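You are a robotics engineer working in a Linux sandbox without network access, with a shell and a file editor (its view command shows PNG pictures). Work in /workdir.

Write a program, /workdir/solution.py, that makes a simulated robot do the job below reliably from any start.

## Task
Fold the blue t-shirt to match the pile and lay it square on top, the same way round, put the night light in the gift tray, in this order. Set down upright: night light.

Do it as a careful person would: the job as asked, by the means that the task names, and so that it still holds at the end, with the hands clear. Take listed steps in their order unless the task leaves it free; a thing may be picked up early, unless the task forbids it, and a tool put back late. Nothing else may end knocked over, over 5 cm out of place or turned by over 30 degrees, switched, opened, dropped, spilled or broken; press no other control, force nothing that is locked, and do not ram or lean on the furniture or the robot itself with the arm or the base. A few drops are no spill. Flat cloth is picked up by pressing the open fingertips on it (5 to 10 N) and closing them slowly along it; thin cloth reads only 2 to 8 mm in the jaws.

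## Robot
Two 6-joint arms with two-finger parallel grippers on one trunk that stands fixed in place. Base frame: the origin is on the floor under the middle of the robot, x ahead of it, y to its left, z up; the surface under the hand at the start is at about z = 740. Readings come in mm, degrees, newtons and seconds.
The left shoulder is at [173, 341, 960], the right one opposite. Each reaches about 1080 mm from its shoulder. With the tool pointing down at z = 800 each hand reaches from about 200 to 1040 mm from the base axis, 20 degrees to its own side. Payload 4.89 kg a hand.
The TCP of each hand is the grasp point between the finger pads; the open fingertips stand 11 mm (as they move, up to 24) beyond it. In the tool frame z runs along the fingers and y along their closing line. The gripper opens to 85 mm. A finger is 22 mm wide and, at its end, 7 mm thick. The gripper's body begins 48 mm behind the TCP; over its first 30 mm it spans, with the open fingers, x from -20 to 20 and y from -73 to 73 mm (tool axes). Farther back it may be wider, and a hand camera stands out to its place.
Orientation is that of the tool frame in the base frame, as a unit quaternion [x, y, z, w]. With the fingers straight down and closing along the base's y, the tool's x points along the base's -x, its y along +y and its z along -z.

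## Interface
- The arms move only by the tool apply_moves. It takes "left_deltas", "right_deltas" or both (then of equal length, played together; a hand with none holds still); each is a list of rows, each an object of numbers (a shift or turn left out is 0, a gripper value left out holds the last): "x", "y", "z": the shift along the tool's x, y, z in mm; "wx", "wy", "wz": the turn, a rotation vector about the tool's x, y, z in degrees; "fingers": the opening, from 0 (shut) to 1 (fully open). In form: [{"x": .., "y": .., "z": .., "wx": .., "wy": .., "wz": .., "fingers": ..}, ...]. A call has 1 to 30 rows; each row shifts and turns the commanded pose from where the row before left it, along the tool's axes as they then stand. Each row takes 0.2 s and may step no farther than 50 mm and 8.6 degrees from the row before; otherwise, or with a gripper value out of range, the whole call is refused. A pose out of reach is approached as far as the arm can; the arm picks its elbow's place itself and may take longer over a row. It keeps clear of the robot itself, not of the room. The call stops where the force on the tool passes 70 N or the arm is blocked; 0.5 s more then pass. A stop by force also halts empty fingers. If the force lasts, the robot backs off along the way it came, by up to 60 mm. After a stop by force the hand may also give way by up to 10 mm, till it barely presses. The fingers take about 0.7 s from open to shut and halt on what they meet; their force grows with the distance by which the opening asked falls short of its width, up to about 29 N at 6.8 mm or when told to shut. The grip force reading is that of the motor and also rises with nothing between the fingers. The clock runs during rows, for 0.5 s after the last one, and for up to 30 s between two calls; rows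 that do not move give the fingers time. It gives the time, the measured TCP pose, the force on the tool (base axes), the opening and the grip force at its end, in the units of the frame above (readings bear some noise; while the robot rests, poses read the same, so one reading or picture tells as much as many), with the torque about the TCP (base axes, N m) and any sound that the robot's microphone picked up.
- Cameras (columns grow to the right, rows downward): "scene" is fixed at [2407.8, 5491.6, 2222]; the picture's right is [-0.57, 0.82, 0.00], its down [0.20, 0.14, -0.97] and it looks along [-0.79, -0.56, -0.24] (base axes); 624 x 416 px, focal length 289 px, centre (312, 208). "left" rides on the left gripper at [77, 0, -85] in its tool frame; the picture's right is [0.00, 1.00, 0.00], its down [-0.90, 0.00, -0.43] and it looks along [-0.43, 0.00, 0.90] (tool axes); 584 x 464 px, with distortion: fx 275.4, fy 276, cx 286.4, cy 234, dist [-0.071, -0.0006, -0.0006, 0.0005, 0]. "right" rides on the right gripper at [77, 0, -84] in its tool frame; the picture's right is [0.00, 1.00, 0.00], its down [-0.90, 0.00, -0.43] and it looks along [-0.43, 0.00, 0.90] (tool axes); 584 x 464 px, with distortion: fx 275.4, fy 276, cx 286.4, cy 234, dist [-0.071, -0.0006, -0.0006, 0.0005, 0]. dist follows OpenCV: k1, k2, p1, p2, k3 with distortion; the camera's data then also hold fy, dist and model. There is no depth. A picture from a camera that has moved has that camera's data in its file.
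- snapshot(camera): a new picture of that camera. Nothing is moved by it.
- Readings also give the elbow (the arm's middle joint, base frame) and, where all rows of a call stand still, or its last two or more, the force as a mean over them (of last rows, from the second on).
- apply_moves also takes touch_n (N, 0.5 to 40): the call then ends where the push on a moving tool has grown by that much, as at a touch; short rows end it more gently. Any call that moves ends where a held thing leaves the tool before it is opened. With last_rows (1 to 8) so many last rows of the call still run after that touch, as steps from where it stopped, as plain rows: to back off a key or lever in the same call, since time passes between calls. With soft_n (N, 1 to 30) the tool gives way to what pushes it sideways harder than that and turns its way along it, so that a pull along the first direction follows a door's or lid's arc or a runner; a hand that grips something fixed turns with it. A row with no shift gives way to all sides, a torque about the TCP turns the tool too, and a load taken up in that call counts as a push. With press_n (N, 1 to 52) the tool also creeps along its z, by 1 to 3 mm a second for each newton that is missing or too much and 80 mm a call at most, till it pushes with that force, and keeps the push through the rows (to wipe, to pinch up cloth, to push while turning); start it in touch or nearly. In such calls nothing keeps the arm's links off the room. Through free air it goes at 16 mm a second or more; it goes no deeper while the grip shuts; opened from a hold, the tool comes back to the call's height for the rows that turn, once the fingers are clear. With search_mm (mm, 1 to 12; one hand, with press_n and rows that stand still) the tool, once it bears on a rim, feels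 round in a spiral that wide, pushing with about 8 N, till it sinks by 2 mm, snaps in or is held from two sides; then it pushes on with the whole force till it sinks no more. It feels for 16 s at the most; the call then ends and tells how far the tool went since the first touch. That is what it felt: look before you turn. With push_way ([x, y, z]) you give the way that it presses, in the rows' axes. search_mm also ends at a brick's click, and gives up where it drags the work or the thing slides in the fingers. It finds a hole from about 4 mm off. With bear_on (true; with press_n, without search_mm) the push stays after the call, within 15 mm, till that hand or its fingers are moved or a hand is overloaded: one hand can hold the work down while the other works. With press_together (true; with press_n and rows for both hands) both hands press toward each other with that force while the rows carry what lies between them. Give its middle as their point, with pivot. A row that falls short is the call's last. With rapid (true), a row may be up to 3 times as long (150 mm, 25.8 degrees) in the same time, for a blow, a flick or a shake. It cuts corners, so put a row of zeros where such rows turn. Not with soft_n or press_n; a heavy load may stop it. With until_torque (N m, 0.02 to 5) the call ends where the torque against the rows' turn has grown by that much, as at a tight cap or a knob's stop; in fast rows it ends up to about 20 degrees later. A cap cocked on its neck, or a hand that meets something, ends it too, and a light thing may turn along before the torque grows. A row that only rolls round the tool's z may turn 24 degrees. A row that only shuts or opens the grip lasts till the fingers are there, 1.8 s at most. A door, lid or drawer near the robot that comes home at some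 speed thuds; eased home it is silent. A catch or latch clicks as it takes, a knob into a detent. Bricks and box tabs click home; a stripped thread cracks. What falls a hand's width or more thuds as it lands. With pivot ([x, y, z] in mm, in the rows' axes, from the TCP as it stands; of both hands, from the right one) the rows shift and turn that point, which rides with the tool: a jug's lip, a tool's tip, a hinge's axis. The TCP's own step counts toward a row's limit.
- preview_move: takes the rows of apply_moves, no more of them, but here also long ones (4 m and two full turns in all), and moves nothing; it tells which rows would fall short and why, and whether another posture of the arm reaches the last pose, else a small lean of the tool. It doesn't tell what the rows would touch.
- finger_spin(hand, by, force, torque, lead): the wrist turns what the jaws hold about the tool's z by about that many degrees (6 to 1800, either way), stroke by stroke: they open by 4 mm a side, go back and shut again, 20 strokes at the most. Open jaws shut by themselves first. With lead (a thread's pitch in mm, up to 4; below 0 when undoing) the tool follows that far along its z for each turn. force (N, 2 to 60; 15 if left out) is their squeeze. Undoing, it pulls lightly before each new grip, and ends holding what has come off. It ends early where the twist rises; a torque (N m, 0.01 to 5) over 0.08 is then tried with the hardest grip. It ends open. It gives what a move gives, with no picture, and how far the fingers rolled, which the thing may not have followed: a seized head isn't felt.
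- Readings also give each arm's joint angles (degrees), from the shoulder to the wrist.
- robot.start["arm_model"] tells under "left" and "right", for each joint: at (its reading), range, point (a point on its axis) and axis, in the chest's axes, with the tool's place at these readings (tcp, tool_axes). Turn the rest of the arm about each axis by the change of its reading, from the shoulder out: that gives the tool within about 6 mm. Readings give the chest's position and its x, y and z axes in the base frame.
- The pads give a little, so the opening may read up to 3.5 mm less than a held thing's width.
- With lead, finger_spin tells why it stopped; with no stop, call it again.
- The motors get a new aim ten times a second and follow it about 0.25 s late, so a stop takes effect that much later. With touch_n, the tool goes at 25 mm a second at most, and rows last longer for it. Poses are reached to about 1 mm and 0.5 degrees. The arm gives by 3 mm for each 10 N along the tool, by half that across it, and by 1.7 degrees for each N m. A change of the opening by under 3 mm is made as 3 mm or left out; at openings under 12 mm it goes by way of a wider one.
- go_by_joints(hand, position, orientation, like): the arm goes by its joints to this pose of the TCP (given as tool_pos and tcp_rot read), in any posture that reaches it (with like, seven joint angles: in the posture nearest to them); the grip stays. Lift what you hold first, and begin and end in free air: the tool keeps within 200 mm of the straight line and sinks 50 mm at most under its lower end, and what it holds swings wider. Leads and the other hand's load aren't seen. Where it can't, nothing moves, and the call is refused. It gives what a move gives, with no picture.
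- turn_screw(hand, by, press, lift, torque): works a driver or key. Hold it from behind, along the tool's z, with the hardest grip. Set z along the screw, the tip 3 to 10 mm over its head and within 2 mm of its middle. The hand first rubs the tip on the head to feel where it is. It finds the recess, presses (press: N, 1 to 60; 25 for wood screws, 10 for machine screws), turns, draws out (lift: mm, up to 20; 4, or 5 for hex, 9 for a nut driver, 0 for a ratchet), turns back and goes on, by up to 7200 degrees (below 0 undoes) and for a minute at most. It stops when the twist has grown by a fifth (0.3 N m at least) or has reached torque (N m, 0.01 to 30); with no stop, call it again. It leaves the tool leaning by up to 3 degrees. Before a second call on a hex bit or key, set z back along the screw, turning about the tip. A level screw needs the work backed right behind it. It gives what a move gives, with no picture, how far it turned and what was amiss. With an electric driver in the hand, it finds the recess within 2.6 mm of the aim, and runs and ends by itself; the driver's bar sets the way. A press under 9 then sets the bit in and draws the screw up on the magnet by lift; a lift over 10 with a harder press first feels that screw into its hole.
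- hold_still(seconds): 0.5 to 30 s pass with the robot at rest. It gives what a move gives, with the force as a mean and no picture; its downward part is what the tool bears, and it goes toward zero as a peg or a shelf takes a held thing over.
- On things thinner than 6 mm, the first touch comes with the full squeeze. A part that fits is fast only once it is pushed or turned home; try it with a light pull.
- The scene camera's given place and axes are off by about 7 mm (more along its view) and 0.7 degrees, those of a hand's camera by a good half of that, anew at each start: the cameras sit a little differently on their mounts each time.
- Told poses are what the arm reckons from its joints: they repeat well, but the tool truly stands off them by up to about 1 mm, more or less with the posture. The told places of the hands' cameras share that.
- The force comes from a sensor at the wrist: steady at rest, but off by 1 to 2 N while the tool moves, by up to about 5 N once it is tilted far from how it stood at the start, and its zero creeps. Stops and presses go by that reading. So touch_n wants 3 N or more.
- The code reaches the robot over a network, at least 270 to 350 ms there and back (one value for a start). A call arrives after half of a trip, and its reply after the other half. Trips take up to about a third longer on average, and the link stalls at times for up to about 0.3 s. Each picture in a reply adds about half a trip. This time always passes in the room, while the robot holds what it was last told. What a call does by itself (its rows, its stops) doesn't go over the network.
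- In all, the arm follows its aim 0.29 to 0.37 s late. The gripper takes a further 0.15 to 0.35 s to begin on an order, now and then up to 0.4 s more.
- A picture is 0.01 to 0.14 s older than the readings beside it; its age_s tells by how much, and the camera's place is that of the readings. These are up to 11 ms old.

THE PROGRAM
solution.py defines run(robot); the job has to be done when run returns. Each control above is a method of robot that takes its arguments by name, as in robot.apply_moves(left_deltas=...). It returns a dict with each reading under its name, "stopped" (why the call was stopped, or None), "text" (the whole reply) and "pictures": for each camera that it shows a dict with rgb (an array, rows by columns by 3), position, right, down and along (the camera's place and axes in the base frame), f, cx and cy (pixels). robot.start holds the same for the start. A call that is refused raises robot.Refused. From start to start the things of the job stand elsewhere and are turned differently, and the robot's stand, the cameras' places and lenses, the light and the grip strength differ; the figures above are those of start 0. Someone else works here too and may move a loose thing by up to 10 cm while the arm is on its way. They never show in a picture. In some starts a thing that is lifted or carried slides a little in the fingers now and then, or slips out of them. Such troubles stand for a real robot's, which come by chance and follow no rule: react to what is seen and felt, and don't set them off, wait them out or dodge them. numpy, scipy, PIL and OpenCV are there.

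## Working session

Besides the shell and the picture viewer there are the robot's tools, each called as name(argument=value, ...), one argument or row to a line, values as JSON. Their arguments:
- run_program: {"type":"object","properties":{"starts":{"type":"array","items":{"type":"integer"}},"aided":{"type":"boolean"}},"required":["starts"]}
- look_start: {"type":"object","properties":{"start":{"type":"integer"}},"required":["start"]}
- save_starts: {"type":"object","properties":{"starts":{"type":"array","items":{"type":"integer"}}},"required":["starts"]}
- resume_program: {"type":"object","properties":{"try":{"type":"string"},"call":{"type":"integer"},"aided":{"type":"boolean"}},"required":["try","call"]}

Start 0 reads:
time_s: 0.0
left_tool_pos: [383.9, 650.5, 972.4]
left_tcp_rot: [0.0, 1.0, 0.0, 0.0]
left_ft_force: [0.0, 0.0, 0.0]
left_moment: [0.0, 0.0, 0.0]
left_grip_width: 85.3
left_grip_force: 0.2
left_joint angles: [-55.1, -11.2, 0.0, 125.7, 114.5, 90.0, -55.1]
left_elbow: [18.9, 347.9, 1376.9]
right_tool_pos: [549.2, -111.2, 1069.3]
right_tcp_rot: [0.0, 1.0, 0.001, 0.0]
right_ft_force: [0.0, 0.0, 0.0]
right_moment: [0.0, 0.0, 0.0]
right_grip_width: 85.3
right_grip_force: 0.0
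right_joint angles: [18.9, 10.3, 0.0, 89.5, 99.9, 90.0, 18.9]
right_elbow: [130.1, -388.9, 1378.2]
chest position: [0.0, -0.1, 960.0]
chest axes: [[1.0, -0.0002, 0.0], [0.0002, 1.0, 0.0], [0.0, 0.0, 1.0]]
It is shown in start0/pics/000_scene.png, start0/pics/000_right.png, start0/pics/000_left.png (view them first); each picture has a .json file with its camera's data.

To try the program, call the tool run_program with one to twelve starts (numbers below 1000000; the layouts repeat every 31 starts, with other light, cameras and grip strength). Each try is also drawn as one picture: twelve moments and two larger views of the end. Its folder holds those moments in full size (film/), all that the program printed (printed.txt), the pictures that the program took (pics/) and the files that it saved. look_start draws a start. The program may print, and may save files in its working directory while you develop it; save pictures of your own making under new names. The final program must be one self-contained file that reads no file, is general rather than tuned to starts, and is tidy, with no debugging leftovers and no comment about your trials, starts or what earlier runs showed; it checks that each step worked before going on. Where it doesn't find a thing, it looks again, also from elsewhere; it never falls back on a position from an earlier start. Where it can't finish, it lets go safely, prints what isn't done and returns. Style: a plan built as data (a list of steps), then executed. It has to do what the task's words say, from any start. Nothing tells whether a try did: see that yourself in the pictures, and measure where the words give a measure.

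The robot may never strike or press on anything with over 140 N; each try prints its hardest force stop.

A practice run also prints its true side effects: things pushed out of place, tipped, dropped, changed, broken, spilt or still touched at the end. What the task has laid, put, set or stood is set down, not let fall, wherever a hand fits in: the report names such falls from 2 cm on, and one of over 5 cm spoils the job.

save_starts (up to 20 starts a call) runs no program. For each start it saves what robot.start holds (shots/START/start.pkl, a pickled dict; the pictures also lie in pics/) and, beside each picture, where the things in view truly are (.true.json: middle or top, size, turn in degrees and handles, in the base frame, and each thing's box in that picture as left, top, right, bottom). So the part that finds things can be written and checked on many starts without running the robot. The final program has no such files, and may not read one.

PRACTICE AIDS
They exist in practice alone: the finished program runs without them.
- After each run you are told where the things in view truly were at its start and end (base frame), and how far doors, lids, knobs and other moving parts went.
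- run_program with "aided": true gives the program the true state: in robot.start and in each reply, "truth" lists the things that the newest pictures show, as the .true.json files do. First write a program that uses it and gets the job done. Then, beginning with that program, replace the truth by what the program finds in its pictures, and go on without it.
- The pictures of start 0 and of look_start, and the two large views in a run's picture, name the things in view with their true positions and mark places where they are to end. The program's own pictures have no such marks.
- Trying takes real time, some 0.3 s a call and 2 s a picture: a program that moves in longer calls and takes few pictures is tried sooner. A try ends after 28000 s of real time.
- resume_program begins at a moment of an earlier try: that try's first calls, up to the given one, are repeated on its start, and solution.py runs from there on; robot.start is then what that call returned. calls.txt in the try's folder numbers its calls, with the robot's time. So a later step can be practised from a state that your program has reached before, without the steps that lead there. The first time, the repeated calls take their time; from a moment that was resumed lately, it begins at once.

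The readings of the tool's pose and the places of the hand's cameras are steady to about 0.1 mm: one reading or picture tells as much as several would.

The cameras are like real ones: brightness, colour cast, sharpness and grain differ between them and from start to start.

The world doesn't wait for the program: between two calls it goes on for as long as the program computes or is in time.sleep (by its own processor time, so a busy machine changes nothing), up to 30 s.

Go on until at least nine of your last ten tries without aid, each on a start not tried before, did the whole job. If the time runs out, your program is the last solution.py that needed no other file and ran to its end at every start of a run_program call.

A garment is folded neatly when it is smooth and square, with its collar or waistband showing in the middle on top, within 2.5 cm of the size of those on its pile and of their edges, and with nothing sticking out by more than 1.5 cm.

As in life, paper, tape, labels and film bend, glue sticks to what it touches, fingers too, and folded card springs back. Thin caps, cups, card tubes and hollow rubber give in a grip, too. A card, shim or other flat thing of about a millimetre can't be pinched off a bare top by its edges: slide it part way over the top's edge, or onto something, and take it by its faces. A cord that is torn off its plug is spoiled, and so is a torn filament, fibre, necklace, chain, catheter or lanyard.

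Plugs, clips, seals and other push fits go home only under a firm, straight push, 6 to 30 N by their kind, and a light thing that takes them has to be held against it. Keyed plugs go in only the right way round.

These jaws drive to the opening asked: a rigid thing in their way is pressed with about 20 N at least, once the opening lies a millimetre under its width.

```bash
cd /workdir; ls -laR . | head -50; cat start0/pics/*.json; nproc; free -g; python3 -c "import cv2, scipy, numpy; print(cv2.__version__, scipy.__version__, numpy.__version__)"; pip list 2>/dev/null | head -50
```

```text
.:
total 16
drwxr-xr-x  4 agent agent 4096 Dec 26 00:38 .
drwxr-xr-x 22 root  root  4096 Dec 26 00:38 ..
drwxr-xr-x  2 agent agent 4096 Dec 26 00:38 pics
drwxr-xr-x  3 agent agent 4096 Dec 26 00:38 start0

./pics:
total 8
drwxr-xr-x 2 agent agent 4096 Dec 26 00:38 .
drwxr-xr-x 4 agent agent 4096 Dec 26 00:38 ..

./start0:
total 12
drwxr-xr-x 3 agent agent 4096 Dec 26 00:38 .
drwxr-xr-x 4 agent agent 4096 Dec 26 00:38 ..
drwxr-xr-x 2 agent agent 4096 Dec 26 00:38 pics

./start0/pics:
total 1052
drwxr-xr-x 2 agent agent   4096 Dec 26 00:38 .
drwxr-xr-x 3 agent agent   4096 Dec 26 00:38 ..
-rw-r--r-- 1 agent agent    272 Jan  1  1970 000_left.json
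-rw-r--r-- 1 agent agent 307432 Jan  1  1970 000_left.png
-rw-r--r-- 1 agent agent    273 Jan  1  1970 000_right.json
-rw-r--r-- 1 agent agent 383455 Jan  1  1970 000_right.png
-rw-r--r-- 1 agent agent    197 Jan  1  1970 000_scene.json
-rw-r--r-- 1 agent agent 358733 Jan  1  1970 000_scene.png
{"position": [307.5, 650.8, 1056.0], "right": [0.0013, 1.0, 0.0016], "down": [0.9025, -0.0019, 0.4306], "along": [0.4306, 0.0008, -0.9025], "f": 275.4, "cx": 286.4, "cy": 234.0, "fy": 276.0, "dist": [-0.071, -0.0006, -0.0006, 0.0005, 0], "model": "radial", "age_s": 0.021}{"position": [472.9, -111.6, 1153.2], "right": [0.0018, 1.0, 0.0022], "down": [0.9025, -0.0026, 0.4307], "along": [0.4307, 0.0013, -0.9025], "f": 275.4, "cx": 286.4, "cy": 234.0, "fy": 276.0, "dist": [-0.071, -0.0006, -0.0006, 0.0005, 0], "model": "radial", "age_s": 0.037}{"position": [2407.8, 5491.6, 2222.0], "right": [-0.5744, 0.8186, 0.0], "down": [0.1993, 0.1399, -0.9699], "along": [-0.794, -0.5571, -0.2435], "f": 288.7, "cx": 312.0, "cy": 208.0, "age_s": 0.054}2
               total        used        free      shared  buff/cache   available
Mem:               3           0           3           0           0           3
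Swap:              0           0           0
4.12.0 1.16.1 2.3.5
```

View /workdir/start0/pics/000_scene.png

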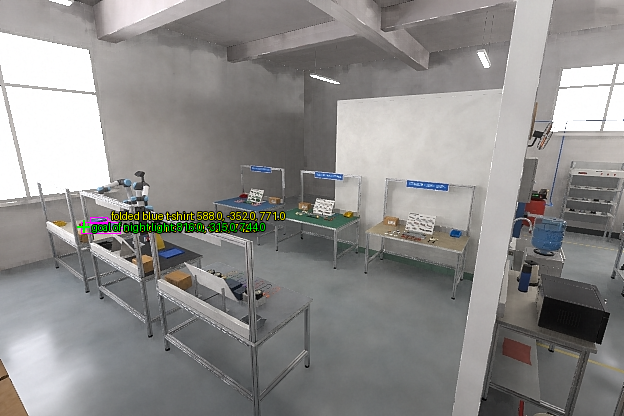

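View /workdir/start0/pics/000_right.png

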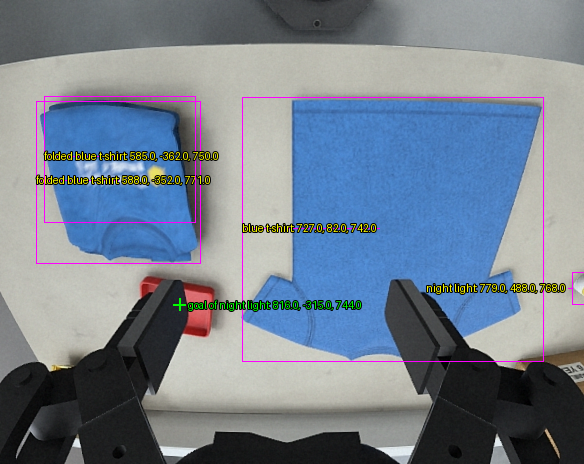

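View /workdir/start0/pics/000_left.png

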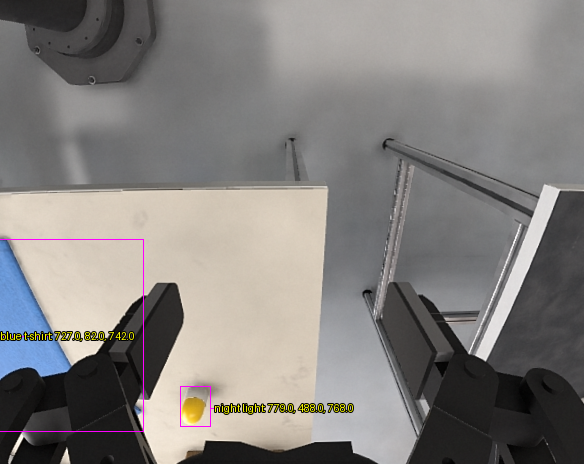

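save_starts(
  starts=[0,1,2,3,4,5,6,7,8,9,10,11,12,13,14,15],
)

```text
shots/0: start.pkl, pics/000_scene.true.json, pics/000_right.true.json, pics/000_left.true.json
shots/1: start.pkl, pics/000_scene.true.json, pics/000_right.true.json, pics/000_left.true.json
shots/2: start.pkl, pics/000_scene.true.json, pics/000_right.true.json, pics/000_left.true.json
shots/3: start.pkl, pics/000_scene.true.json, pics/000_right.true.json, pics/000_left.true.json
shots/4: start.pkl, pics/000_scene.true.json, pics/000_right.true.json, pics/000_left.true.json
shots/5: start.pkl, pics/000_scene.true.json, pics/000_right.true.json, pics/000_left.true.json
shots/6: start.pkl, pics/000_scene.true.json, pics/000_right.true.json, pics/000_left.true.json
shots/7: start.pkl, pics/000_scene.true.json, pics/000_right.true.json, pics/000_left.true.json
shots/8: start.pkl, pics/000_scene.true.json, pics/000_right.true.json, pics/000_left.true.json
shots/9: start.pkl, pics/000_scene.true.json, pics/000_right.true.json, pics/000_left.true.json
shots/10: start.pkl, pics/000_scene.true.json, pics/000_right.true.json, pics/000_left.true.json
shots/11: start.pkl, pics/000_scene.true.json, pics/000_right.true.json, pics/000_left.true.json
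shots/12: start.pkl, pics/000_scene.true.json, pics/000_right.true.json, pics/000_left.true.json
shots/13: start.pkl, pics/000_scene.true.json, pics/000_right.true.json, pics/000_left.true.json
shots/14: start.pkl, pics/000_scene.true.json, pics/000_right.true.json, pics/000_left.true.json
shots/15: start.pkl, pics/000_scene.true.json, pics/000_right.true.json, pics/000_left.true.json
```

```bash
cd /workdir; ls -R shots/0; for f in shots/0/pics/*.true.json; do echo $f; cat $f; echo; done; python3 -c "
import pickle
d=pickle.load(open('shots/0/start.pkl','rb'))
for k,v in d.items():
    if k!='pictures': print(k, v)
for k,v in d['pictures'].items():
    print(k,{a:(b if a!='rgb' else b.shape) for a,b in v.items()})
"
```

```text
shots/0:
pics
start.pkl

shots/0/pics:
000_left.json
000_left.png
000_left.true.json
000_right.json
000_right.png
000_right.true.json
000_scene.json
000_scene.png
000_scene.true.json
shots/0/pics/000_left.true.json
{"time_s": 0.0, "things": [{"name": "blue t-shirt", "centre": [727.0, 82.0, 742.0], "corners": [[856.0, -191.0, 743.0], [852.0, 357.0, 743.0], [466.0, 262.0, 743.0], [469.0, -103.0, 742.0]], "top_z": 747.0, "own_corners": [[469.0, -103.0, 742.0], [466.0, 262.0, 743.0], [852.0, 357.0, 743.0], [856.0, -191.0, 743.0]], "lies_open": 1.0, "neck": [951.0, 84.0, 742.0], "box": [-49, 239, 143, 431]}, {"name": "night light", "centre": [779.0, 488.0, 768.0], "size": [40.0, 40.0, 56.0], "yaw": -94.0, "tilt": 0, "foot_top_z": [740.0, 796.0], "box": [180, 386, 210, 426]}, {"name": "works tray", "top": [816.0, -315.0, 744.0], "size": [122.0, 102.0], "yaw": -102.0}, {"name": "folded blue t-shirt", "centre": [588.0, -352.0, 771.0], "size": [215.0, 244.0, 21.0], "yaw": -92.0, "tilt": 0, "foot_top_z": [761.0, 781.0]}, {"name": "folded blue t-shirt", "centre":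 [585.0, -362.0, 750.0], "size": [215.0, 244.0, 21.0], "yaw": -95.0, "tilt": 0, "foot_top_z": [738.0, 762.0]}]}
shots/0/pics/000_right.true.json
{"time_s": 0.0, "things": [{"name": "blue t-shirt", "centre": [727.0, 82.0, 742.0], "corners": [[856.0, -191.0, 743.0], [852.0, 357.0, 743.0], [466.0, 262.0, 743.0], [469.0, -103.0, 742.0]], "top_z": 747.0, "own_corners": [[469.0, -103.0, 742.0], [466.0, 262.0, 743.0], [852.0, 357.0, 743.0], [856.0, -191.0, 743.0]], "lies_open": 1.0, "neck": [951.0, 84.0, 742.0], "box": [242, 97, 543, 361]}, {"name": "night light", "centre": [779.0, 488.0, 768.0], "size": [40.0, 40.0, 56.0], "yaw": -94.0, "tilt": 0, "foot_top_z": [740.0, 796.0], "box": [572, 272, 609, 304]}, {"name": "works tray", "top": [816.0, -315.0, 744.0], "size": [122.0, 102.0], "yaw": -102.0}, {"name": "folded blue t-shirt", "centre": [588.0, -352.0, 771.0], "size": [215.0, 244.0, 21.0], "yaw": -92.0, "tilt": 0, "foot_top_z": [761.0, 781.0], "box": [36, 101, 200, 263]}, {"name": "folded blue t-shirt", "centre": [585.0, -362.0, 750.0], "size": [215.0, 244.0, 21.0], "yaw": -95.0, "tilt": 0, "foot_top_z": [738.0, 762.0], "box": [44, 96, 195, 222]}]}
shots/0/pics/000_scene.true.json
{"time_s": 0.0, "things": [{"name": "blue t-shirt", "centre": [727.0, 82.0, 742.0], "corners": [[856.0, -191.0, 743.0], [852.0, 357.0, 743.0], [466.0, 262.0, 743.0], [469.0, -103.0, 742.0]], "top_z": 747.0, "own_corners": [[469.0, -103.0, 742.0], [466.0, 262.0, 743.0], [852.0, 357.0, 743.0], [856.0, -191.0, 743.0]], "lies_open": 1.0, "neck": [951.0, 84.0, 742.0], "box": [81, 222, 120, 233]}, {"name": "night light", "centre": [779.0, 488.0, 768.0], "size": [40.0, 40.0, 56.0], "yaw": -94.0, "tilt": 0, "foot_top_z": [740.0, 796.0]}, {"name": "works tray", "top": [816.0, -315.0, 744.0], "size": [122.0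, 102.0], "yaw": -102.0}, {"name": "folded blue t-shirt", "centre": [588.0, -352.0, 771.0], "size": [215.0, 244.0, 21.0], "yaw": -92.0, "tilt": 0, "foot_top_z": [761.0, 781.0], "box": [90, 217, 107, 223]}, {"name": "folded blue t-shirt", "centre": [585.0, -362.0, 750.0], "size": [215.0, 244.0, 21.0], "yaw": -95.0, "tilt": 0, "foot_top_z": [738.0, 762.0]}]}
stopped None
text time_s: 0.0
left_tool_pos: [383.9, 650.5, 972.4]
left_tcp_rot: [0.0, 1.0, 0.0, 0.0]
left_ft_force: [0.0, 0.0, 0.0]
left_moment: [0.0, 0.0, 0.0]
left_grip_width: 85.3
left_grip_force: 0.2
left_joint angles: [-55.1, -11.2, 0.0, 125.7, 114.5, 90.0, -55.1]
left_elbow: [18.9, 347.9, 1376.9]
right_tool_pos: [549.2, -111.2, 1069.3]
right_tcp_rot: [0.0, 1.0, 0.001, 0.0]
right_ft_force: [0.0, 0.0, 0.0]
right_moment: [0.0, 0.0, 0.0]
right_grip_width: 85.3
right_grip_force: 0.0
right_joint angles: [18.9, 10.3, 0.0, 89.5, 99.9, 90.0, 18.9]
right_elbow: [130.1, -388.9, 1378.2]
chest position: [0.0, -0.1, 960.0]
chest axes: [[1.0, -0.0002, 0.0], [0.0002, 1.0, 0.0], [0.0, 0.0, 1.0]]
time_s 0.0
left_tool_pos [383.9, 650.5, 972.4]
left_tcp_rot [0.0, 1.0, 0.0, 0.0]
left_ft_force [0.0, 0.0, 0.0]
left_moment [0.0, 0.0, 0.0]
left_grip_width 85.3
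left_grip_force 0.2
left_joint angles [-55.1, -11.2, 0.0, 125.7, 114.5, 90.0, -55.1]
left_elbow [18.9, 347.9, 1376.9]
right_tool_pos [549.2, -111.2, 1069.3]
right_tcp_rot [0.0, 1.0, 0.001, 0.0]
right_ft_force [0.0, 0.0, 0.0]
right_moment [0.0, 0.0, 0.0]
right_grip_width 85.3
right_grip_force 0.0
right_joint angles [18.9, 10.3, 0.0, 89.5, 99.9, 90.0, 18.9]
right_elbow [130.1, -388.9, 1378.2]
chest position [0.0, -0.1, 960.0]
chest axes [[1.0, -0.0002, 0.0], [0.0002, 1.0, 0.0], [0.0, 0.0, 1.0]]
arm_model {'left': {'at': [-55.13, -11.21, 0.0, 125.69, 114.5, 90.0, -55.12], 'range': [[-170.0, 170.0], [-95.0, 112.0], [0.0, 0.0], [2.0, 164.0], [-66.0, 273.0], [-170.0, 170.0], [-175.0, 175.0]], 'point': [[60.0, 420.0, 0.0], [173.2, 341.1, 0.0], [173.2, 341.1, 0.0], [18.5, 348.2, 416.9], [222.5, 640.9, 254.4], [326.7, 568.3, 254.4], [383.9, 650.4, 154.4]], 'axis': [[0.0, 0.0, -1.0], [-0.8204, 0.5718, 0.0], [0.0, 0.0, 0.0], [-0.8204, 0.5718, 0.0], [0.8204, -0.5718, 0.0], [0.5718, 0.8204, 0.0002], [-0.0001, -0.0002, 1.0]], 'slides': [False, False, False, False, False, False, False], 'tcp': [383.9, 650.4, 12.4], 'tool_axes': [[-1.0, -0.0002, -0.0001], [-0.0002, 1.0, 0.0002], [0.0001, 0.0002, -1.0]]}, 'right': {'at': [18.85, 10.34, 0.0, 89.49, 99.87, 89.96, 18.87], 'range': [[-170.0, 170.0], [-95.0, 112.0], [0.0, 0.0], [2.0, 164.0], [-66.0, 273.0], [-170.0, 170.0], [-175.0, 175.0]], 'point': [[60.0, -420.0, 0.0], [15.4, -289.4, 0.0], [15.4, -289.4, 0.0], [130.0, -388.7, 418.1], [495.5, -263.9, 351.2], [454.5, -143.7, 351.2], [549.1, -111.3, 251.2]], 'axis': [[0.0, 0.0, 1.0], [-0.3231, 0.9464, 0.0], [0.0, 0.0, 0.0], [-0.3231, 0.9464, 0.0], [0.3231, -0.9464, 0.0], [-0.9464, -0.3231, -0.0007], [0.0004, 0.0009, -1.0]], 'slides': [False, False, False, False, False, False, False], 'tcp': [549.2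, -111.2, 109.2], 'tool_axes': [[-1.0, 0.0004, -0.0004], [0.0004, 1.0, 0.0009], [0.0004, 0.0009, -1.0]]}}
scene {'position': array([2407.8, 5491.6, 2222. ]), 'right': array([-0.5744,  0.8186,  0.    ]), 'down': array([ 0.1993,  0.1399, -0.9699]), 'along': array([-0.794 , -0.5571, -0.2435]), 'f': 288.7, 'cx': 312.0, 'cy': 208.0, 'age_s': 0.054, 'rgb': (416, 624, 3)}
right {'position': array([ 472.9, -111.6, 1153.2]), 'right': array([0.0018, 1.    , 0.0022]), 'down': array([ 0.9025, -0.0026,  0.4307]), 'along': array([ 0.4307,  0.0013, -0.9025]), 'f': 275.4, 'cx': 286.4, 'cy': 234.0, 'fy': 276.0, 'dist': array([-0.071 , -0.0006, -0.0006,  0.0005,  0.    ]), 'model': 'radial', 'age_s': 0.037, 'rgb': (464, 584, 3)}
left {'position': array([ 307.5,  650.8, 1056. ]), 'right': array([0.0013, 1.    , 0.0016]), 'down': array([ 0.9025, -0.0019,  0.4306]), 'along': array([ 4.306e-01,  8.000e-04, -9.025e-01]), 'f': 275.4, 'cx': 286.4, 'cy': 234.0, 'fy': 276.0, 'dist': array([-0.071 , -0.0006, -0.0006,  0.0005,  0.    ]), 'model': 'radial', 'age_s': 0.021, 'rgb': (464, 584, 3)}
```

```bash
cd /workdir; mkdir -p tmp; cat > mont.py <<'E'
import sys, cv2, numpy as np
def mont(files, cols, out, scale=1.0, labels=None):
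    ims=[cv2.imread(f) if isinstance(f,str) else f for f in files]
    h=max(i.shape[0] for i in ims); w=max(i.shape[1] for i in ims)
    rows=(len(ims)+cols-1)//cols
    M=np.zeros((rows*h,cols*w,3),np.uint8)
    for k,i in enumerate(ims):
        i=i.copy()
        lab=labels[k] if labels else (files[k][-40:] if isinstance(files[k],str) else str(k))
        cv2.putText(i,lab,(5,18),0,0.55,(0,0,255),2)
        M[k//cols*h:k//cols*h+i.shape[0],k%cols*w:k%cols*w+i.shape[1]]=i
    if scale!=1: M=cv2.resize(M,None,fx=scale,fy=scale,interpolation=cv2.INTER_AREA)
    cv2.imwrite(out,M)
if __name__=='__main__':
    mont(sys.argv[4:],int(sys.argv[2]),sys.argv[1],float(sys.argv[3]))
E
python3 mont.py tmp/m1.png 4 0.8 $(for i in 0 1 2 3 4 5 6 7; do echo shots/$i/pics/000_right.png shots/$i/pics/000_left.png; done)
python3 mont.py tmp/m2.png 4 0.8 $(for i in 8 9 10 11 12 13 14 15; do echo shots/$i/pics/000_right.png shots/$i/pics/000_left.png; done)
```

```text
(no output)
```

View /workdir/tmp/m1.png

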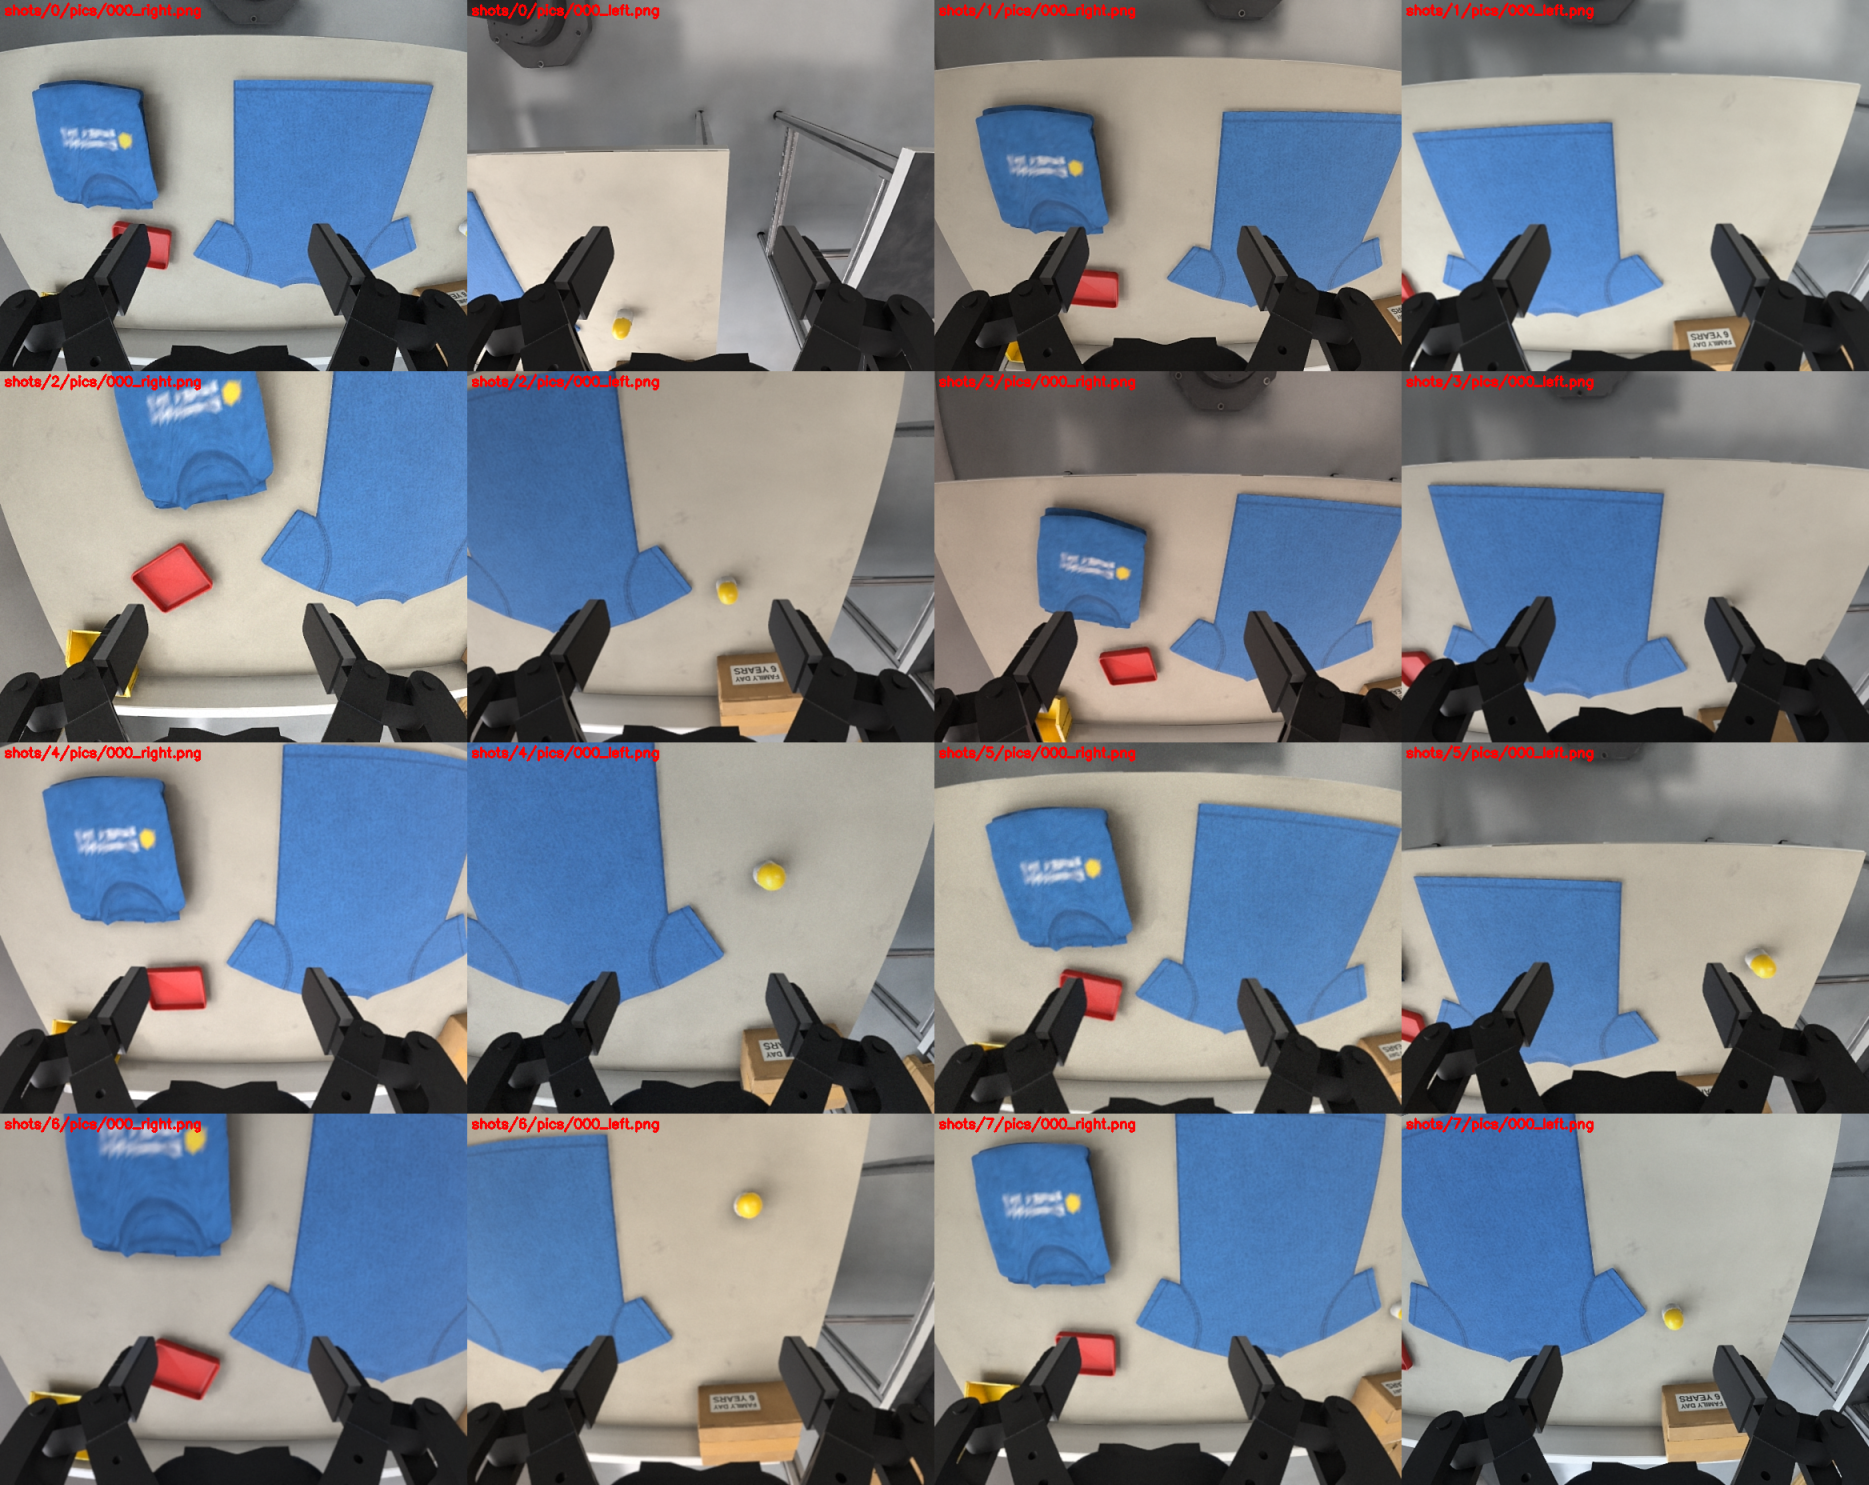

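View /workdir/tmp/m2.png

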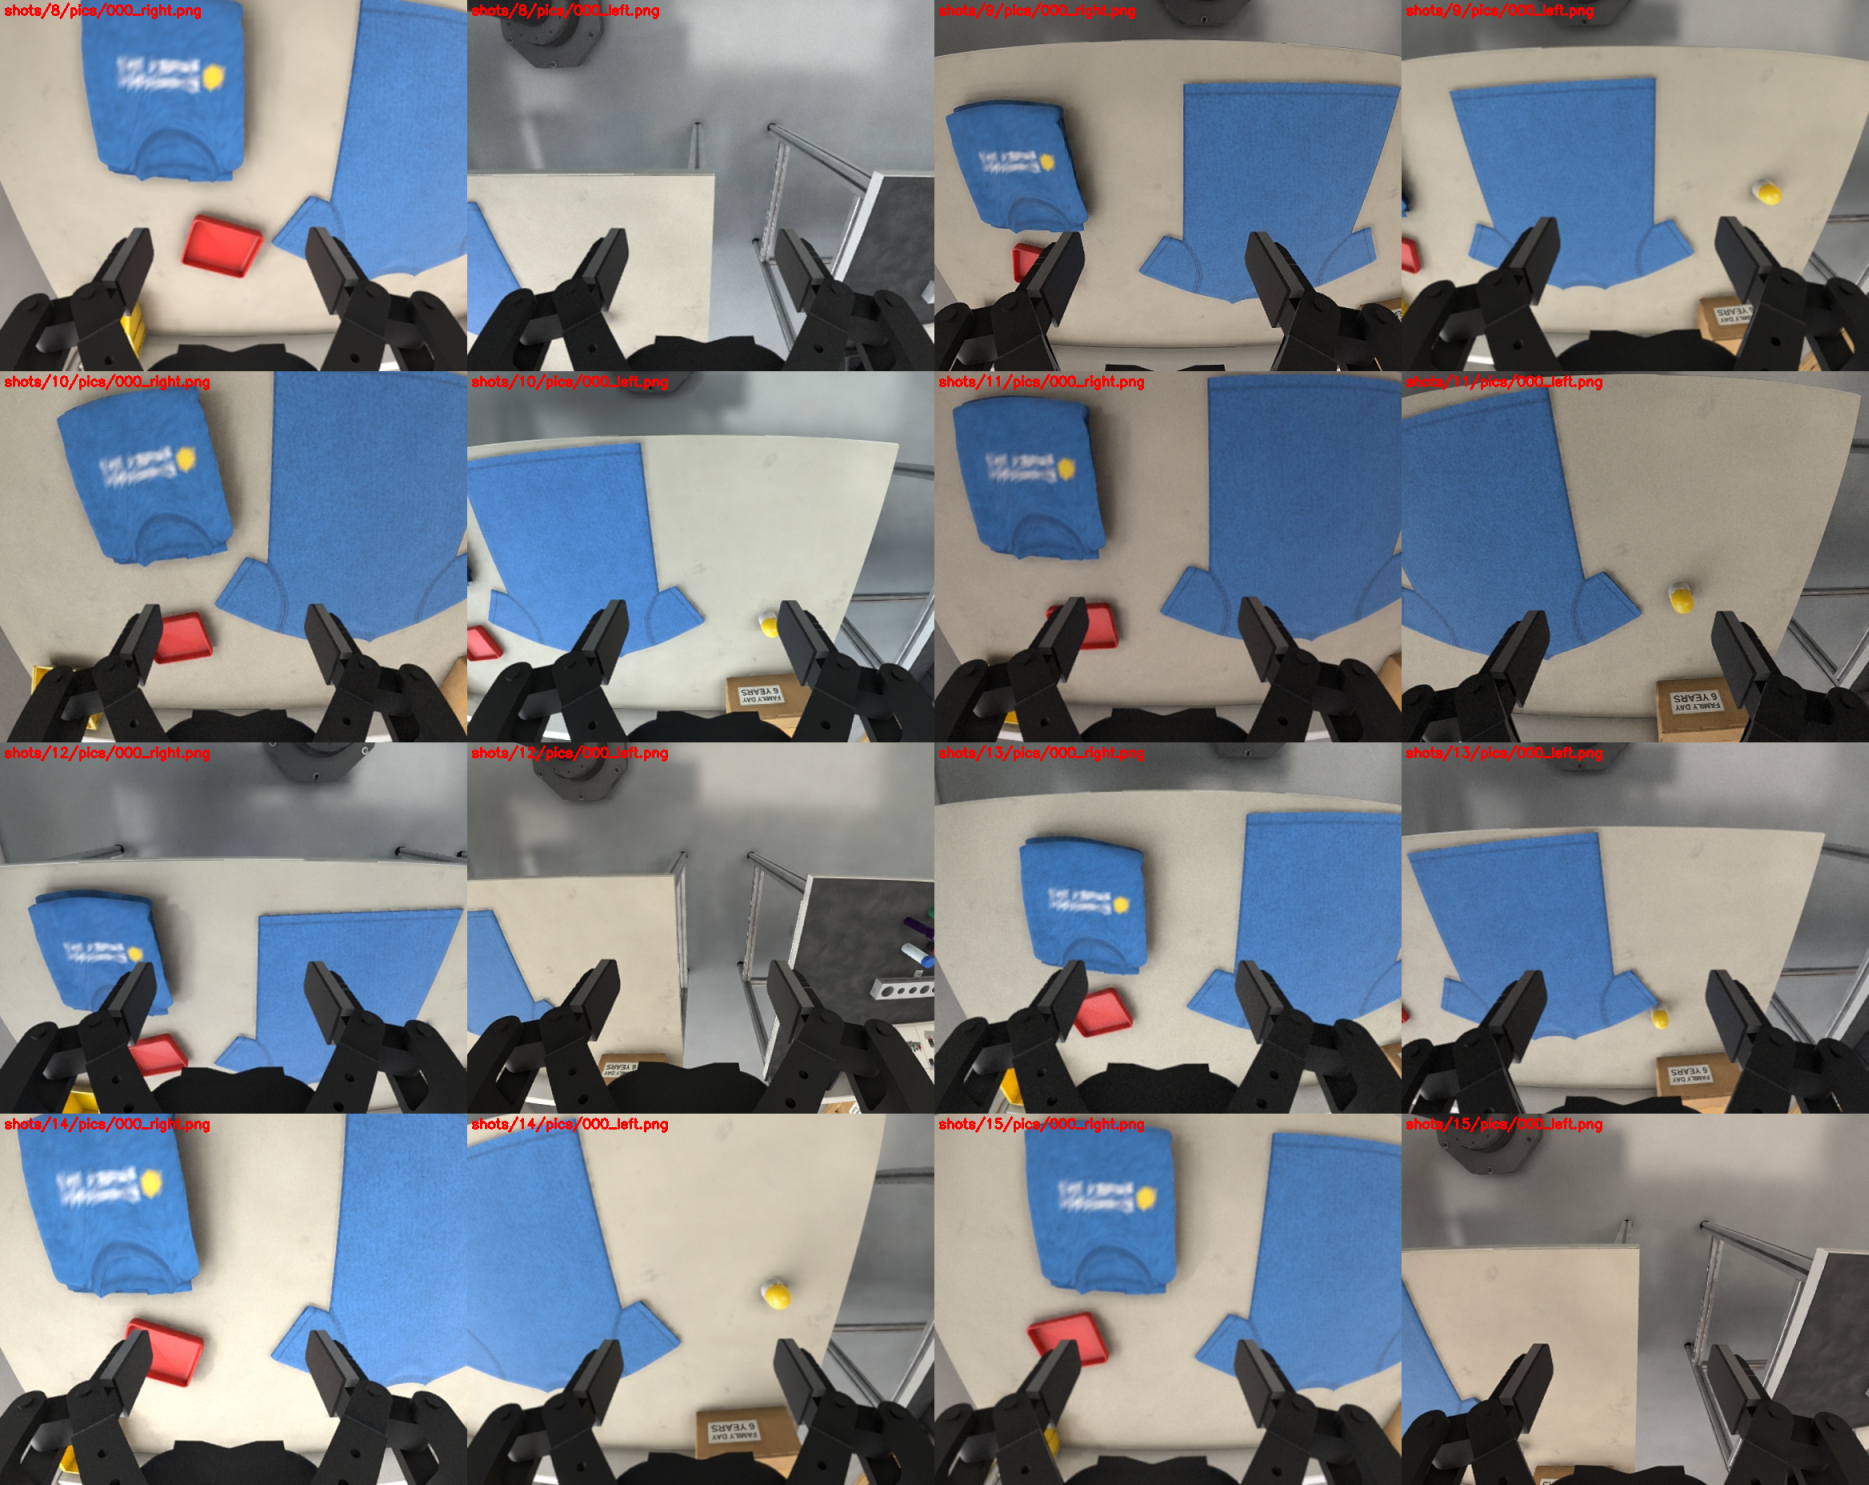

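```bash
cd /workdir; cat > tab.py <<'E'
import json,pickle,numpy as np,sys,glob
for s in sorted(int(p.split('/')[1]) for p in glob.glob('shots/*')):
    T=json.load(open(f'shots/{s}/pics/000_right.true.json'))['things']
    d=pickle.load(open(f'shots/{s}/start.pkl','rb'))
    print('---',s,'L',d['left_tool_pos'],'R',d['right_tool_pos'],d['right_tcp_rot'],'f',d['pictures']['right']['f'],d['pictures']['right']['dist'][0], d['chest position'])
    for t in T:
        if t['name']=='blue t-shirt':
            c=np.array(t['own_corners']);n=np.array(t['neck']);h=(c[0]+c[1])/2
            print(' shirt hem',h,'w %.0f'%np.linalg.norm(c[0]-c[1]),'len %.0f'%np.linalg.norm(n-h),'span %.0f'%np.linalg.norm(c[2]-c[3]),'yaw %.1f'%np.degrees(np.arctan2(*(n-h)[1::-1])),'neck',n)
        else: print(' ',t['name'],t.get('centre',t.get('top')),t['size'],t['yaw'],t.get('foot_top_z'))
E
python3 tab.py
```

```text
--- 0 L [383.9, 650.5, 972.4] R [549.2, -111.2, 1069.3] [0.0, 1.0, 0.001, 0.0] f 275.4 -0.071 [0.0, -0.1, 960.0]
 shirt hem [467.5  79.5 742.5] w 365 len 484 span 548 yaw 0.5 neck [951.  84. 742.]
  night light [779.0, 488.0, 768.0] [40.0, 40.0, 56.0] -94.0 [740.0, 796.0]
  works tray [816.0, -315.0, 744.0] [122.0, 102.0] -102.0 None
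  folded blue t-shirt [588.0, -352.0, 771.0] [215.0, 244.0, 21.0] -92.0 [761.0, 781.0]
  folded blue t-shirt [585.0, -362.0, 750.0] [215.0, 244.0, 21.0] -95.0 [738.0, 762.0]
--- 1 L [537.1, 159.7, 1030.5] R [567.1, -335.7, 1032.1] [0.0, 1.0, 0.0, 0.0] f 275.4 -0.071 [-0.0, -0.0, 960.0]
 shirt hem [527.5 -52.5 742. ] w 365 len 484 span 549 yaw 1.2 neck [1011.  -42.  742.]
  night light [810.0, 433.0, 768.0] [40.0, 40.0, 56.0] 26.0 [740.0, 796.0]
  works tray [937.0, -509.0, 744.0] [122.0, 102.0] -96.0 None
  folded blue t-shirt [641.0, -539.0, 771.0] [215.0, 244.0, 21.0] -92.0 [761.0, 781.0]
  folded blue t-shirt [639.0, -550.0, 750.0] [215.0, 244.0, 21.0] -94.0 [738.0, 762.0]
--- 2 L [620.7, 322.5, 1042.8] R [698.4, -313.0, 1051.6] [0.0, 1.0, 0.0, 0.0] f 275.4 -0.071 [0.2, 0.1, 959.8]
 shirt hem [425.5  27.5 742. ] w 365 len 484 span 549 yaw 1.2 neck [909.  38. 742.]
  night light [786.0, 386.0, 768.0] [40.0, 40.0, 56.0] -89.0 [740.0, 796.0]
  works tray [848.0, -423.0, 744.0] [122.0, 102.0] -58.0 None
  folded blue t-shirt [579.0, -359.0, 771.0] [215.0, 244.0, 21.0] -78.0 [761.0, 781.0]
  gift tray [848.0, -423.0, 751.0] [130.0, 110.0, 22.0] -58.0 [740.0, 762.0]
--- 3 L [526.3, 193.1, 987.9] R [499.7, -254.4, 1066.5] [-0.001, 1.0, 0.001, 0.0] f 275.4 -0.071 [0.3, 0.2, 960.0]
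 shirt hem [491.  61. 742.] w 364 len 484 span 549 yaw -2.8 neck [974.  37. 742.]
  night light [707.0, 368.0, 768.0] [40.0, 40.0, 56.0] 87.0 [740.0, 796.0]
  works tray [910.0, -342.0, 744.0] [122.0, 102.0] -80.0 None
  folded blue t-shirt [637.0, -393.0, 771.0] [215.0, 244.0, 21.0] -101.0 [761.0, 781.0]
  folded blue t-shirt [633.0, -406.0, 750.0] [215.0, 244.0, 21.0] -104.0 [738.0, 762.0]
--- 4 L [704.9, 261.8, 1007.0] R [673.9, -241.1, 1051.0] [0.0, 1.0, 0.0, 0.0] f 275.4 -0.071 [-0.1, -0.1, 959.8]
 shirt hem [474.5  22.  742. ] w 364 len 484 span 548 yaw 2.3 neck [958.  41. 742.]
  night light [689.0, 375.0, 768.0] [40.0, 40.0, 56.0] 62.0 [740.0, 796.0]
  works tray [928.0, -358.0, 744.0] [122.0, 102.0] -86.0 None
  folded blue t-shirt [644.0, -423.0, 771.0] [215.0, 244.0, 21.0] -87.0 [761.0, 781.0]
  folded blue t-shirt [643.0, -430.0, 750.0] [215.0, 244.0, 21.0] -90.0 [738.0, 762.0]
  gift tray [928.0, -358.0, 751.0] [130.0, 110.0, 22.0] -86.0 [740.0, 762.0]
--- 5 L [550.9, 102.6, 1006.6] R [658.7, -330.8, 1038.3] [0.0, 1.0, 0.0, -0.001] f 275.4 -0.071 [0.2, 0.1, 959.9]
 shirt hem [551.5 -94.  742. ] w 364 len 484 span 550 yaw -2.6 neck [1035. -116.  742.]
  night light [704.0, 344.0, 768.0] [40.0, 40.0, 56.0] 112.0 [740.0, 796.0]
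  works tray [915.0, -491.0, 744.0] [122.0, 102.0] -104.0 None
  folded blue t-shirt [669.0, -496.0, 771.0] [215.0, 244.0, 21.0] -85.0 [761.0, 781.0]
  folded blue t-shirt [671.0, -501.0, 750.0] [215.0, 244.0, 21.0] -87.0 [738.0, 762.0]
  gift tray [915.0, -491.0, 751.0] [130.0, 110.0, 22.0] -104.0 [740.0, 762.0]
--- 6 L [636.0, 222.0, 1068.5] R [681.6, -392.5, 995.1] [0.0, 1.0, -0.001, 0.001] f 275.4 -0.071 [-0.2, 0.0, 960.0]
 shirt hem [ 463.5 -103.   742. ] w 364 len 484 span 548 yaw -1.7 neck [ 947. -117.  742.]
  night light [575.0, 305.0, 768.0] [40.0, 40.0, 56.0] -136.0 [740.0, 796.0]
  works tray [915.0, -491.0, 744.0] [122.0, 102.0] -114.0 None
  folded blue t-shirt [567.0, -495.0, 771.0] [215.0, 244.0, 21.0] -91.0 [761.0, 781.0]
  gift tray [915.0, -491.0, 751.0] [130.0, 110.0, 22.0] -114.0 [740.0, 762.0]
--- 7 L [642.1, 300.5, 1067.2] R [641.8, -180.7, 1063.5] [0.0, 1.0, 0.0, 0.001] f 275.4 -0.071 [0.0, -0.2, 959.9]
 shirt hem [419.5  26.  742. ] w 365 len 484 span 549 yaw 3.3 neck [903.  54. 742.]
  night light [782.0, 382.0, 768.0] [40.0, 40.0, 56.0] -63.0 [740.0, 796.0]
  works tray [892.0, -349.0, 744.0] [122.0, 102.0] -95.0 None
  folded blue t-shirt [600.0, -375.0, 771.0] [215.0, 244.0, 21.0] -88.0 [761.0, 781.0]
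  folded blue t-shirt [598.0, -383.0, 750.0] [215.0, 244.0, 21.0] -91.0 [738.0, 762.0]
  gift tray [892.0, -349.0, 751.0] [130.0, 110.0, 22.0] -95.0 [740.0, 762.0]
--- 8 L [394.8, 623.7, 990.2] R [701.6, -338.9, 987.9] [0.0, 1.0, 0.0, 0.0] f 275.4 -0.071 [-0.1, 0.2, 960.1]
 shirt hem [511.   11.5 742. ] w 365 len 484 span 549 yaw 2.0 neck [995.  28. 742.]
  night light [833.0, 391.0, 768.0] [40.0, 40.0, 56.0] -78.0 [740.0, 796.0]
  works tray [903.0, -353.0, 744.0] [122.0, 102.0] -109.0 None
  folded blue t-shirt [642.0, -418.0, 771.0] [215.0, 244.0, 21.0] -92.0 [761.0, 781.0]
  folded blue t-shirt [639.0, -428.0, 750.0] [215.0, 244.0, 21.0] -95.0 [738.0, 762.0]
  gift tray [903.0, -353.0, 751.0] [130.0, 110.0, 22.0] -109.0 [740.0, 762.0]
--- 9 L [528.1, 188.3, 1059.2] R [535.3, -165.9, 1026.8] [0.0, 1.0, -0.001, 0.001] f 275.4 -0.071 [0.1, -0.1, 960.0]
 shirt hem [454.5  45.  742. ] w 364 len 484 span 548 yaw 1.8 neck [938.  60. 742.]
  night light [652.0, 459.0, 768.0] [40.0, 40.0, 56.0] 1.0 [740.0, 796.0]
  works tray [832.0, -439.0, 744.0] [122.0, 102.0] -107.0 None
  folded blue t-shirt [600.0, -412.0, 771.0] [215.0, 244.0, 21.0] -89.0 [761.0, 781.0]
  folded blue t-shirt [597.0, -420.0, 750.0] [215.0, 244.0, 21.0] -91.0 [738.0, 762.0]
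--- 10 L [563.5, 197.3, 1059.1] R [681.9, -321.0, 996.6] [0.0, 1.0, 0.0, 0.001] f 275.4 -0.071 [0.1, -0.1, 960.0]
 shirt hem [469.5 -84.  742. ] w 364 len 484 span 548 yaw 2.3 neck [953. -65. 742.]
  night light [829.0, 359.0, 768.0] [40.0, 40.0, 56.0] -75.0 [740.0, 796.0]
  works tray [940.0, -431.0, 744.0] [122.0, 102.0] -76.0 None
  folded blue t-shirt [638.0, -433.0, 771.0] [215.0, 244.0, 21.0] -80.0 [761.0, 781.0]
  folded blue t-shirt [640.0, -435.0, 750.0] [215.0, 244.0, 21.0] -83.0 [738.0, 762.0]
  gift tray [940.0, -431.0, 751.0] [130.0, 110.0, 22.0] -76.0 [740.0, 762.0]
--- 11 L [577.5, 265.7, 1010.3] R [620.7, -268.0, 1009.8] [0.0, 1.0, 0.0, 0.0] f 275.4 -0.071 [0.0, -0.1, 959.9]
 shirt hem [429.5 -26.5 742. ] w 364 len 483 span 549 yaw 4.9 neck [911.  15. 742.]
  night light [731.0, 354.0, 768.0] [40.0, 40.0, 56.0] 180.0 [740.0, 796.0]
  folded blue t-shirt [584.0, -461.0, 771.0] [215.0, 244.0, 21.0] -92.0 [761.0, 781.0]
  folded blue t-shirt [581.0, -471.0, 750.0] [215.0, 244.0, 21.0] -94.0 [738.0, 762.0]
  gift tray [865.0, -432.0, 751.0] [130.0, 110.0, 22.0] -85.0 [740.0, 762.0]
--- 12 L [428.2, 549.4, 1116.0] R [482.0, -360.2, 981.0] [0.0, 1.0, -0.001, 0.001] f 275.4 -0.071 [-0.0, -0.2, 960.0]
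 shirt hem [ 530.5 -130.   742. ] w 364 len 484 span 549 yaw 2.3 neck [1014. -111.  742.]
  works tray [881.0, -533.0, 744.0] [122.0, 102.0] -71.0 None
  folded blue t-shirt [615.0, -566.0, 771.0] [215.0, 244.0, 21.0] -90.0 [761.0, 781.0]
  folded blue t-shirt [613.0, -575.0, 750.0] [215.0, 244.0, 21.0] -92.0 [738.0, 762.0]
--- 13 L [524.4, 197.5, 1058.0] R [577.1, -342.3, 1020.9] [0.0, 1.0, 0.0, 0.0] f 275.4 -0.071 [0.0, -0.1, 960.0]
 shirt hem [471.  -34.5 742.5] w 366 len 483 span 546 yaw 3.5 neck [953.  -5. 742.]
  night light [854.0, 271.0, 768.0] [40.0, 40.0, 56.0] 152.0 [740.0, 796.0]
  works tray [880.0, -491.0, 744.0] [122.0, 102.0] -70.0 None
  folded blue t-shirt [639.0, -472.0, 771.0] [215.0, 244.0, 21.0] -94.0 [761.0, 781.0]
  folded blue t-shirt [636.0, -484.0, 750.0] [215.0, 244.0, 21.0] -97.0 [738.0, 762.0]
  gift tray [880.0, -491.0, 751.0] [130.0, 110.0, 22.0] -70.0 [740.0, 762.0]
--- 14 L [652.1, 329.0, 1013.0] R [696.4, -338.1, 973.7] [0.0, 1.0, 0.0, 0.0] f 275.4 -0.071 [-0.1, -0.1, 960.1]
 shirt hem [486.5 -17.5 742. ] w 364 len 484 span 549 yaw 5.3 neck [968.  27. 742.]
  night light [725.0, 463.0, 768.0] [40.0, 40.0, 56.0] 36.0 [740.0, 796.0]
  works tray [877.0, -459.0, 744.0] [122.0, 102.0] -110.0 None
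  folded blue t-shirt [639.0, -487.0, 771.0] [215.0, 244.0, 21.0] -87.0 [761.0, 781.0]
  folded blue t-shirt [638.0, -494.0, 750.0] [215.0, 244.0, 21.0] -90.0 [738.0, 762.0]
  gift tray [877.0, -459.0, 751.0] [130.0, 110.0, 22.0] -110.0 [740.0, 762.0]
--- 15 L [410.5, 587.0, 981.0] R [616.4, -320.7, 1012.0] [0.0, 1.0, 0.0, 0.0] f 275.4 -0.071 [0.0, -0.1, 959.9]
 shirt hem [447.5  15.5 742. ] w 365 len 484 span 548 yaw 1.7 neck [931.  30. 742.]
  night light [900.0, 300.0, 768.0] [40.0, 40.0, 56.0] 151.0 [740.0, 796.0]
  works tray [793.0, -500.0, 744.0] [122.0, 102.0] -77.0 None
  folded blue t-shirt [566.0, -401.0, 771.0] [215.0, 244.0, 21.0] -91.0 [761.0, 781.0]
  folded blue t-shirt [564.0, -410.0, 750.0] [215.0, 244.0, 21.0] -94.0 [738.0, 762.0]
  gift tray [793.0, -500.0, 751.0] [130.0, 110.0, 22.0] -77.0 [740.0, 762.0]
```

look_start(
  start=2,
)

```text
time_s: 0.0
left_tool_pos: [620.7, 322.5, 1042.8]
left_tcp_rot: [0.001, 1.0, 0.0, 0.0]
left_ft_force: [0.0, 0.0, 0.0]
left_moment: [0.0, 0.0, 0.0]
left_grip_width: 85.2
left_grip_force: 0.1
left_joint angles: [-3.8, 9.8, 0.0, 94.0, 103.8, 90.0, -3.8]
left_elbow: [133.0, 417.9, 1379.1]
right_tool_pos: [698.4, -313.0, 1051.6]
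right_tcp_rot: [0.0, 1.0, 0.0, 0.0]
right_ft_force: [0.0, 0.0, 0.0]
right_moment: [0.0, 0.0, 0.0]
right_grip_width: 85.2
right_grip_force: 0.1
right_joint angles: [-2.4, 20.2, 0.0, 79.4, 99.6, 90.0, -2.4]
right_elbow: [207.1, -419.2, 1358.9]
chest position: [0.2, 0.1, 959.8]
chest axes: [[1.0, -0.0002, 0.0], [0.0002, 1.0, 0.0], [0.0, 0.0, 1.0]]
pictures: runs/002_start2/pics/000_scene.png, runs/002_start2/pics/000_right.png, runs/002_start2/pics/000_left.png
```

```bash
cd /workdir; python3 - <<'E'
import cv2,numpy as np
ims=[]
for s in (0,2,3,5):
    im=cv2.imread(f'shots/{s}/pics/000_scene.png')
    ims.append(cv2.resize(im,None,fx=1.4,fy=1.4,interpolation=cv2.INTER_CUBIC))
from mont import mont
mont(ims,2,'tmp/m1.png')
E
```

```text
(no output)
```

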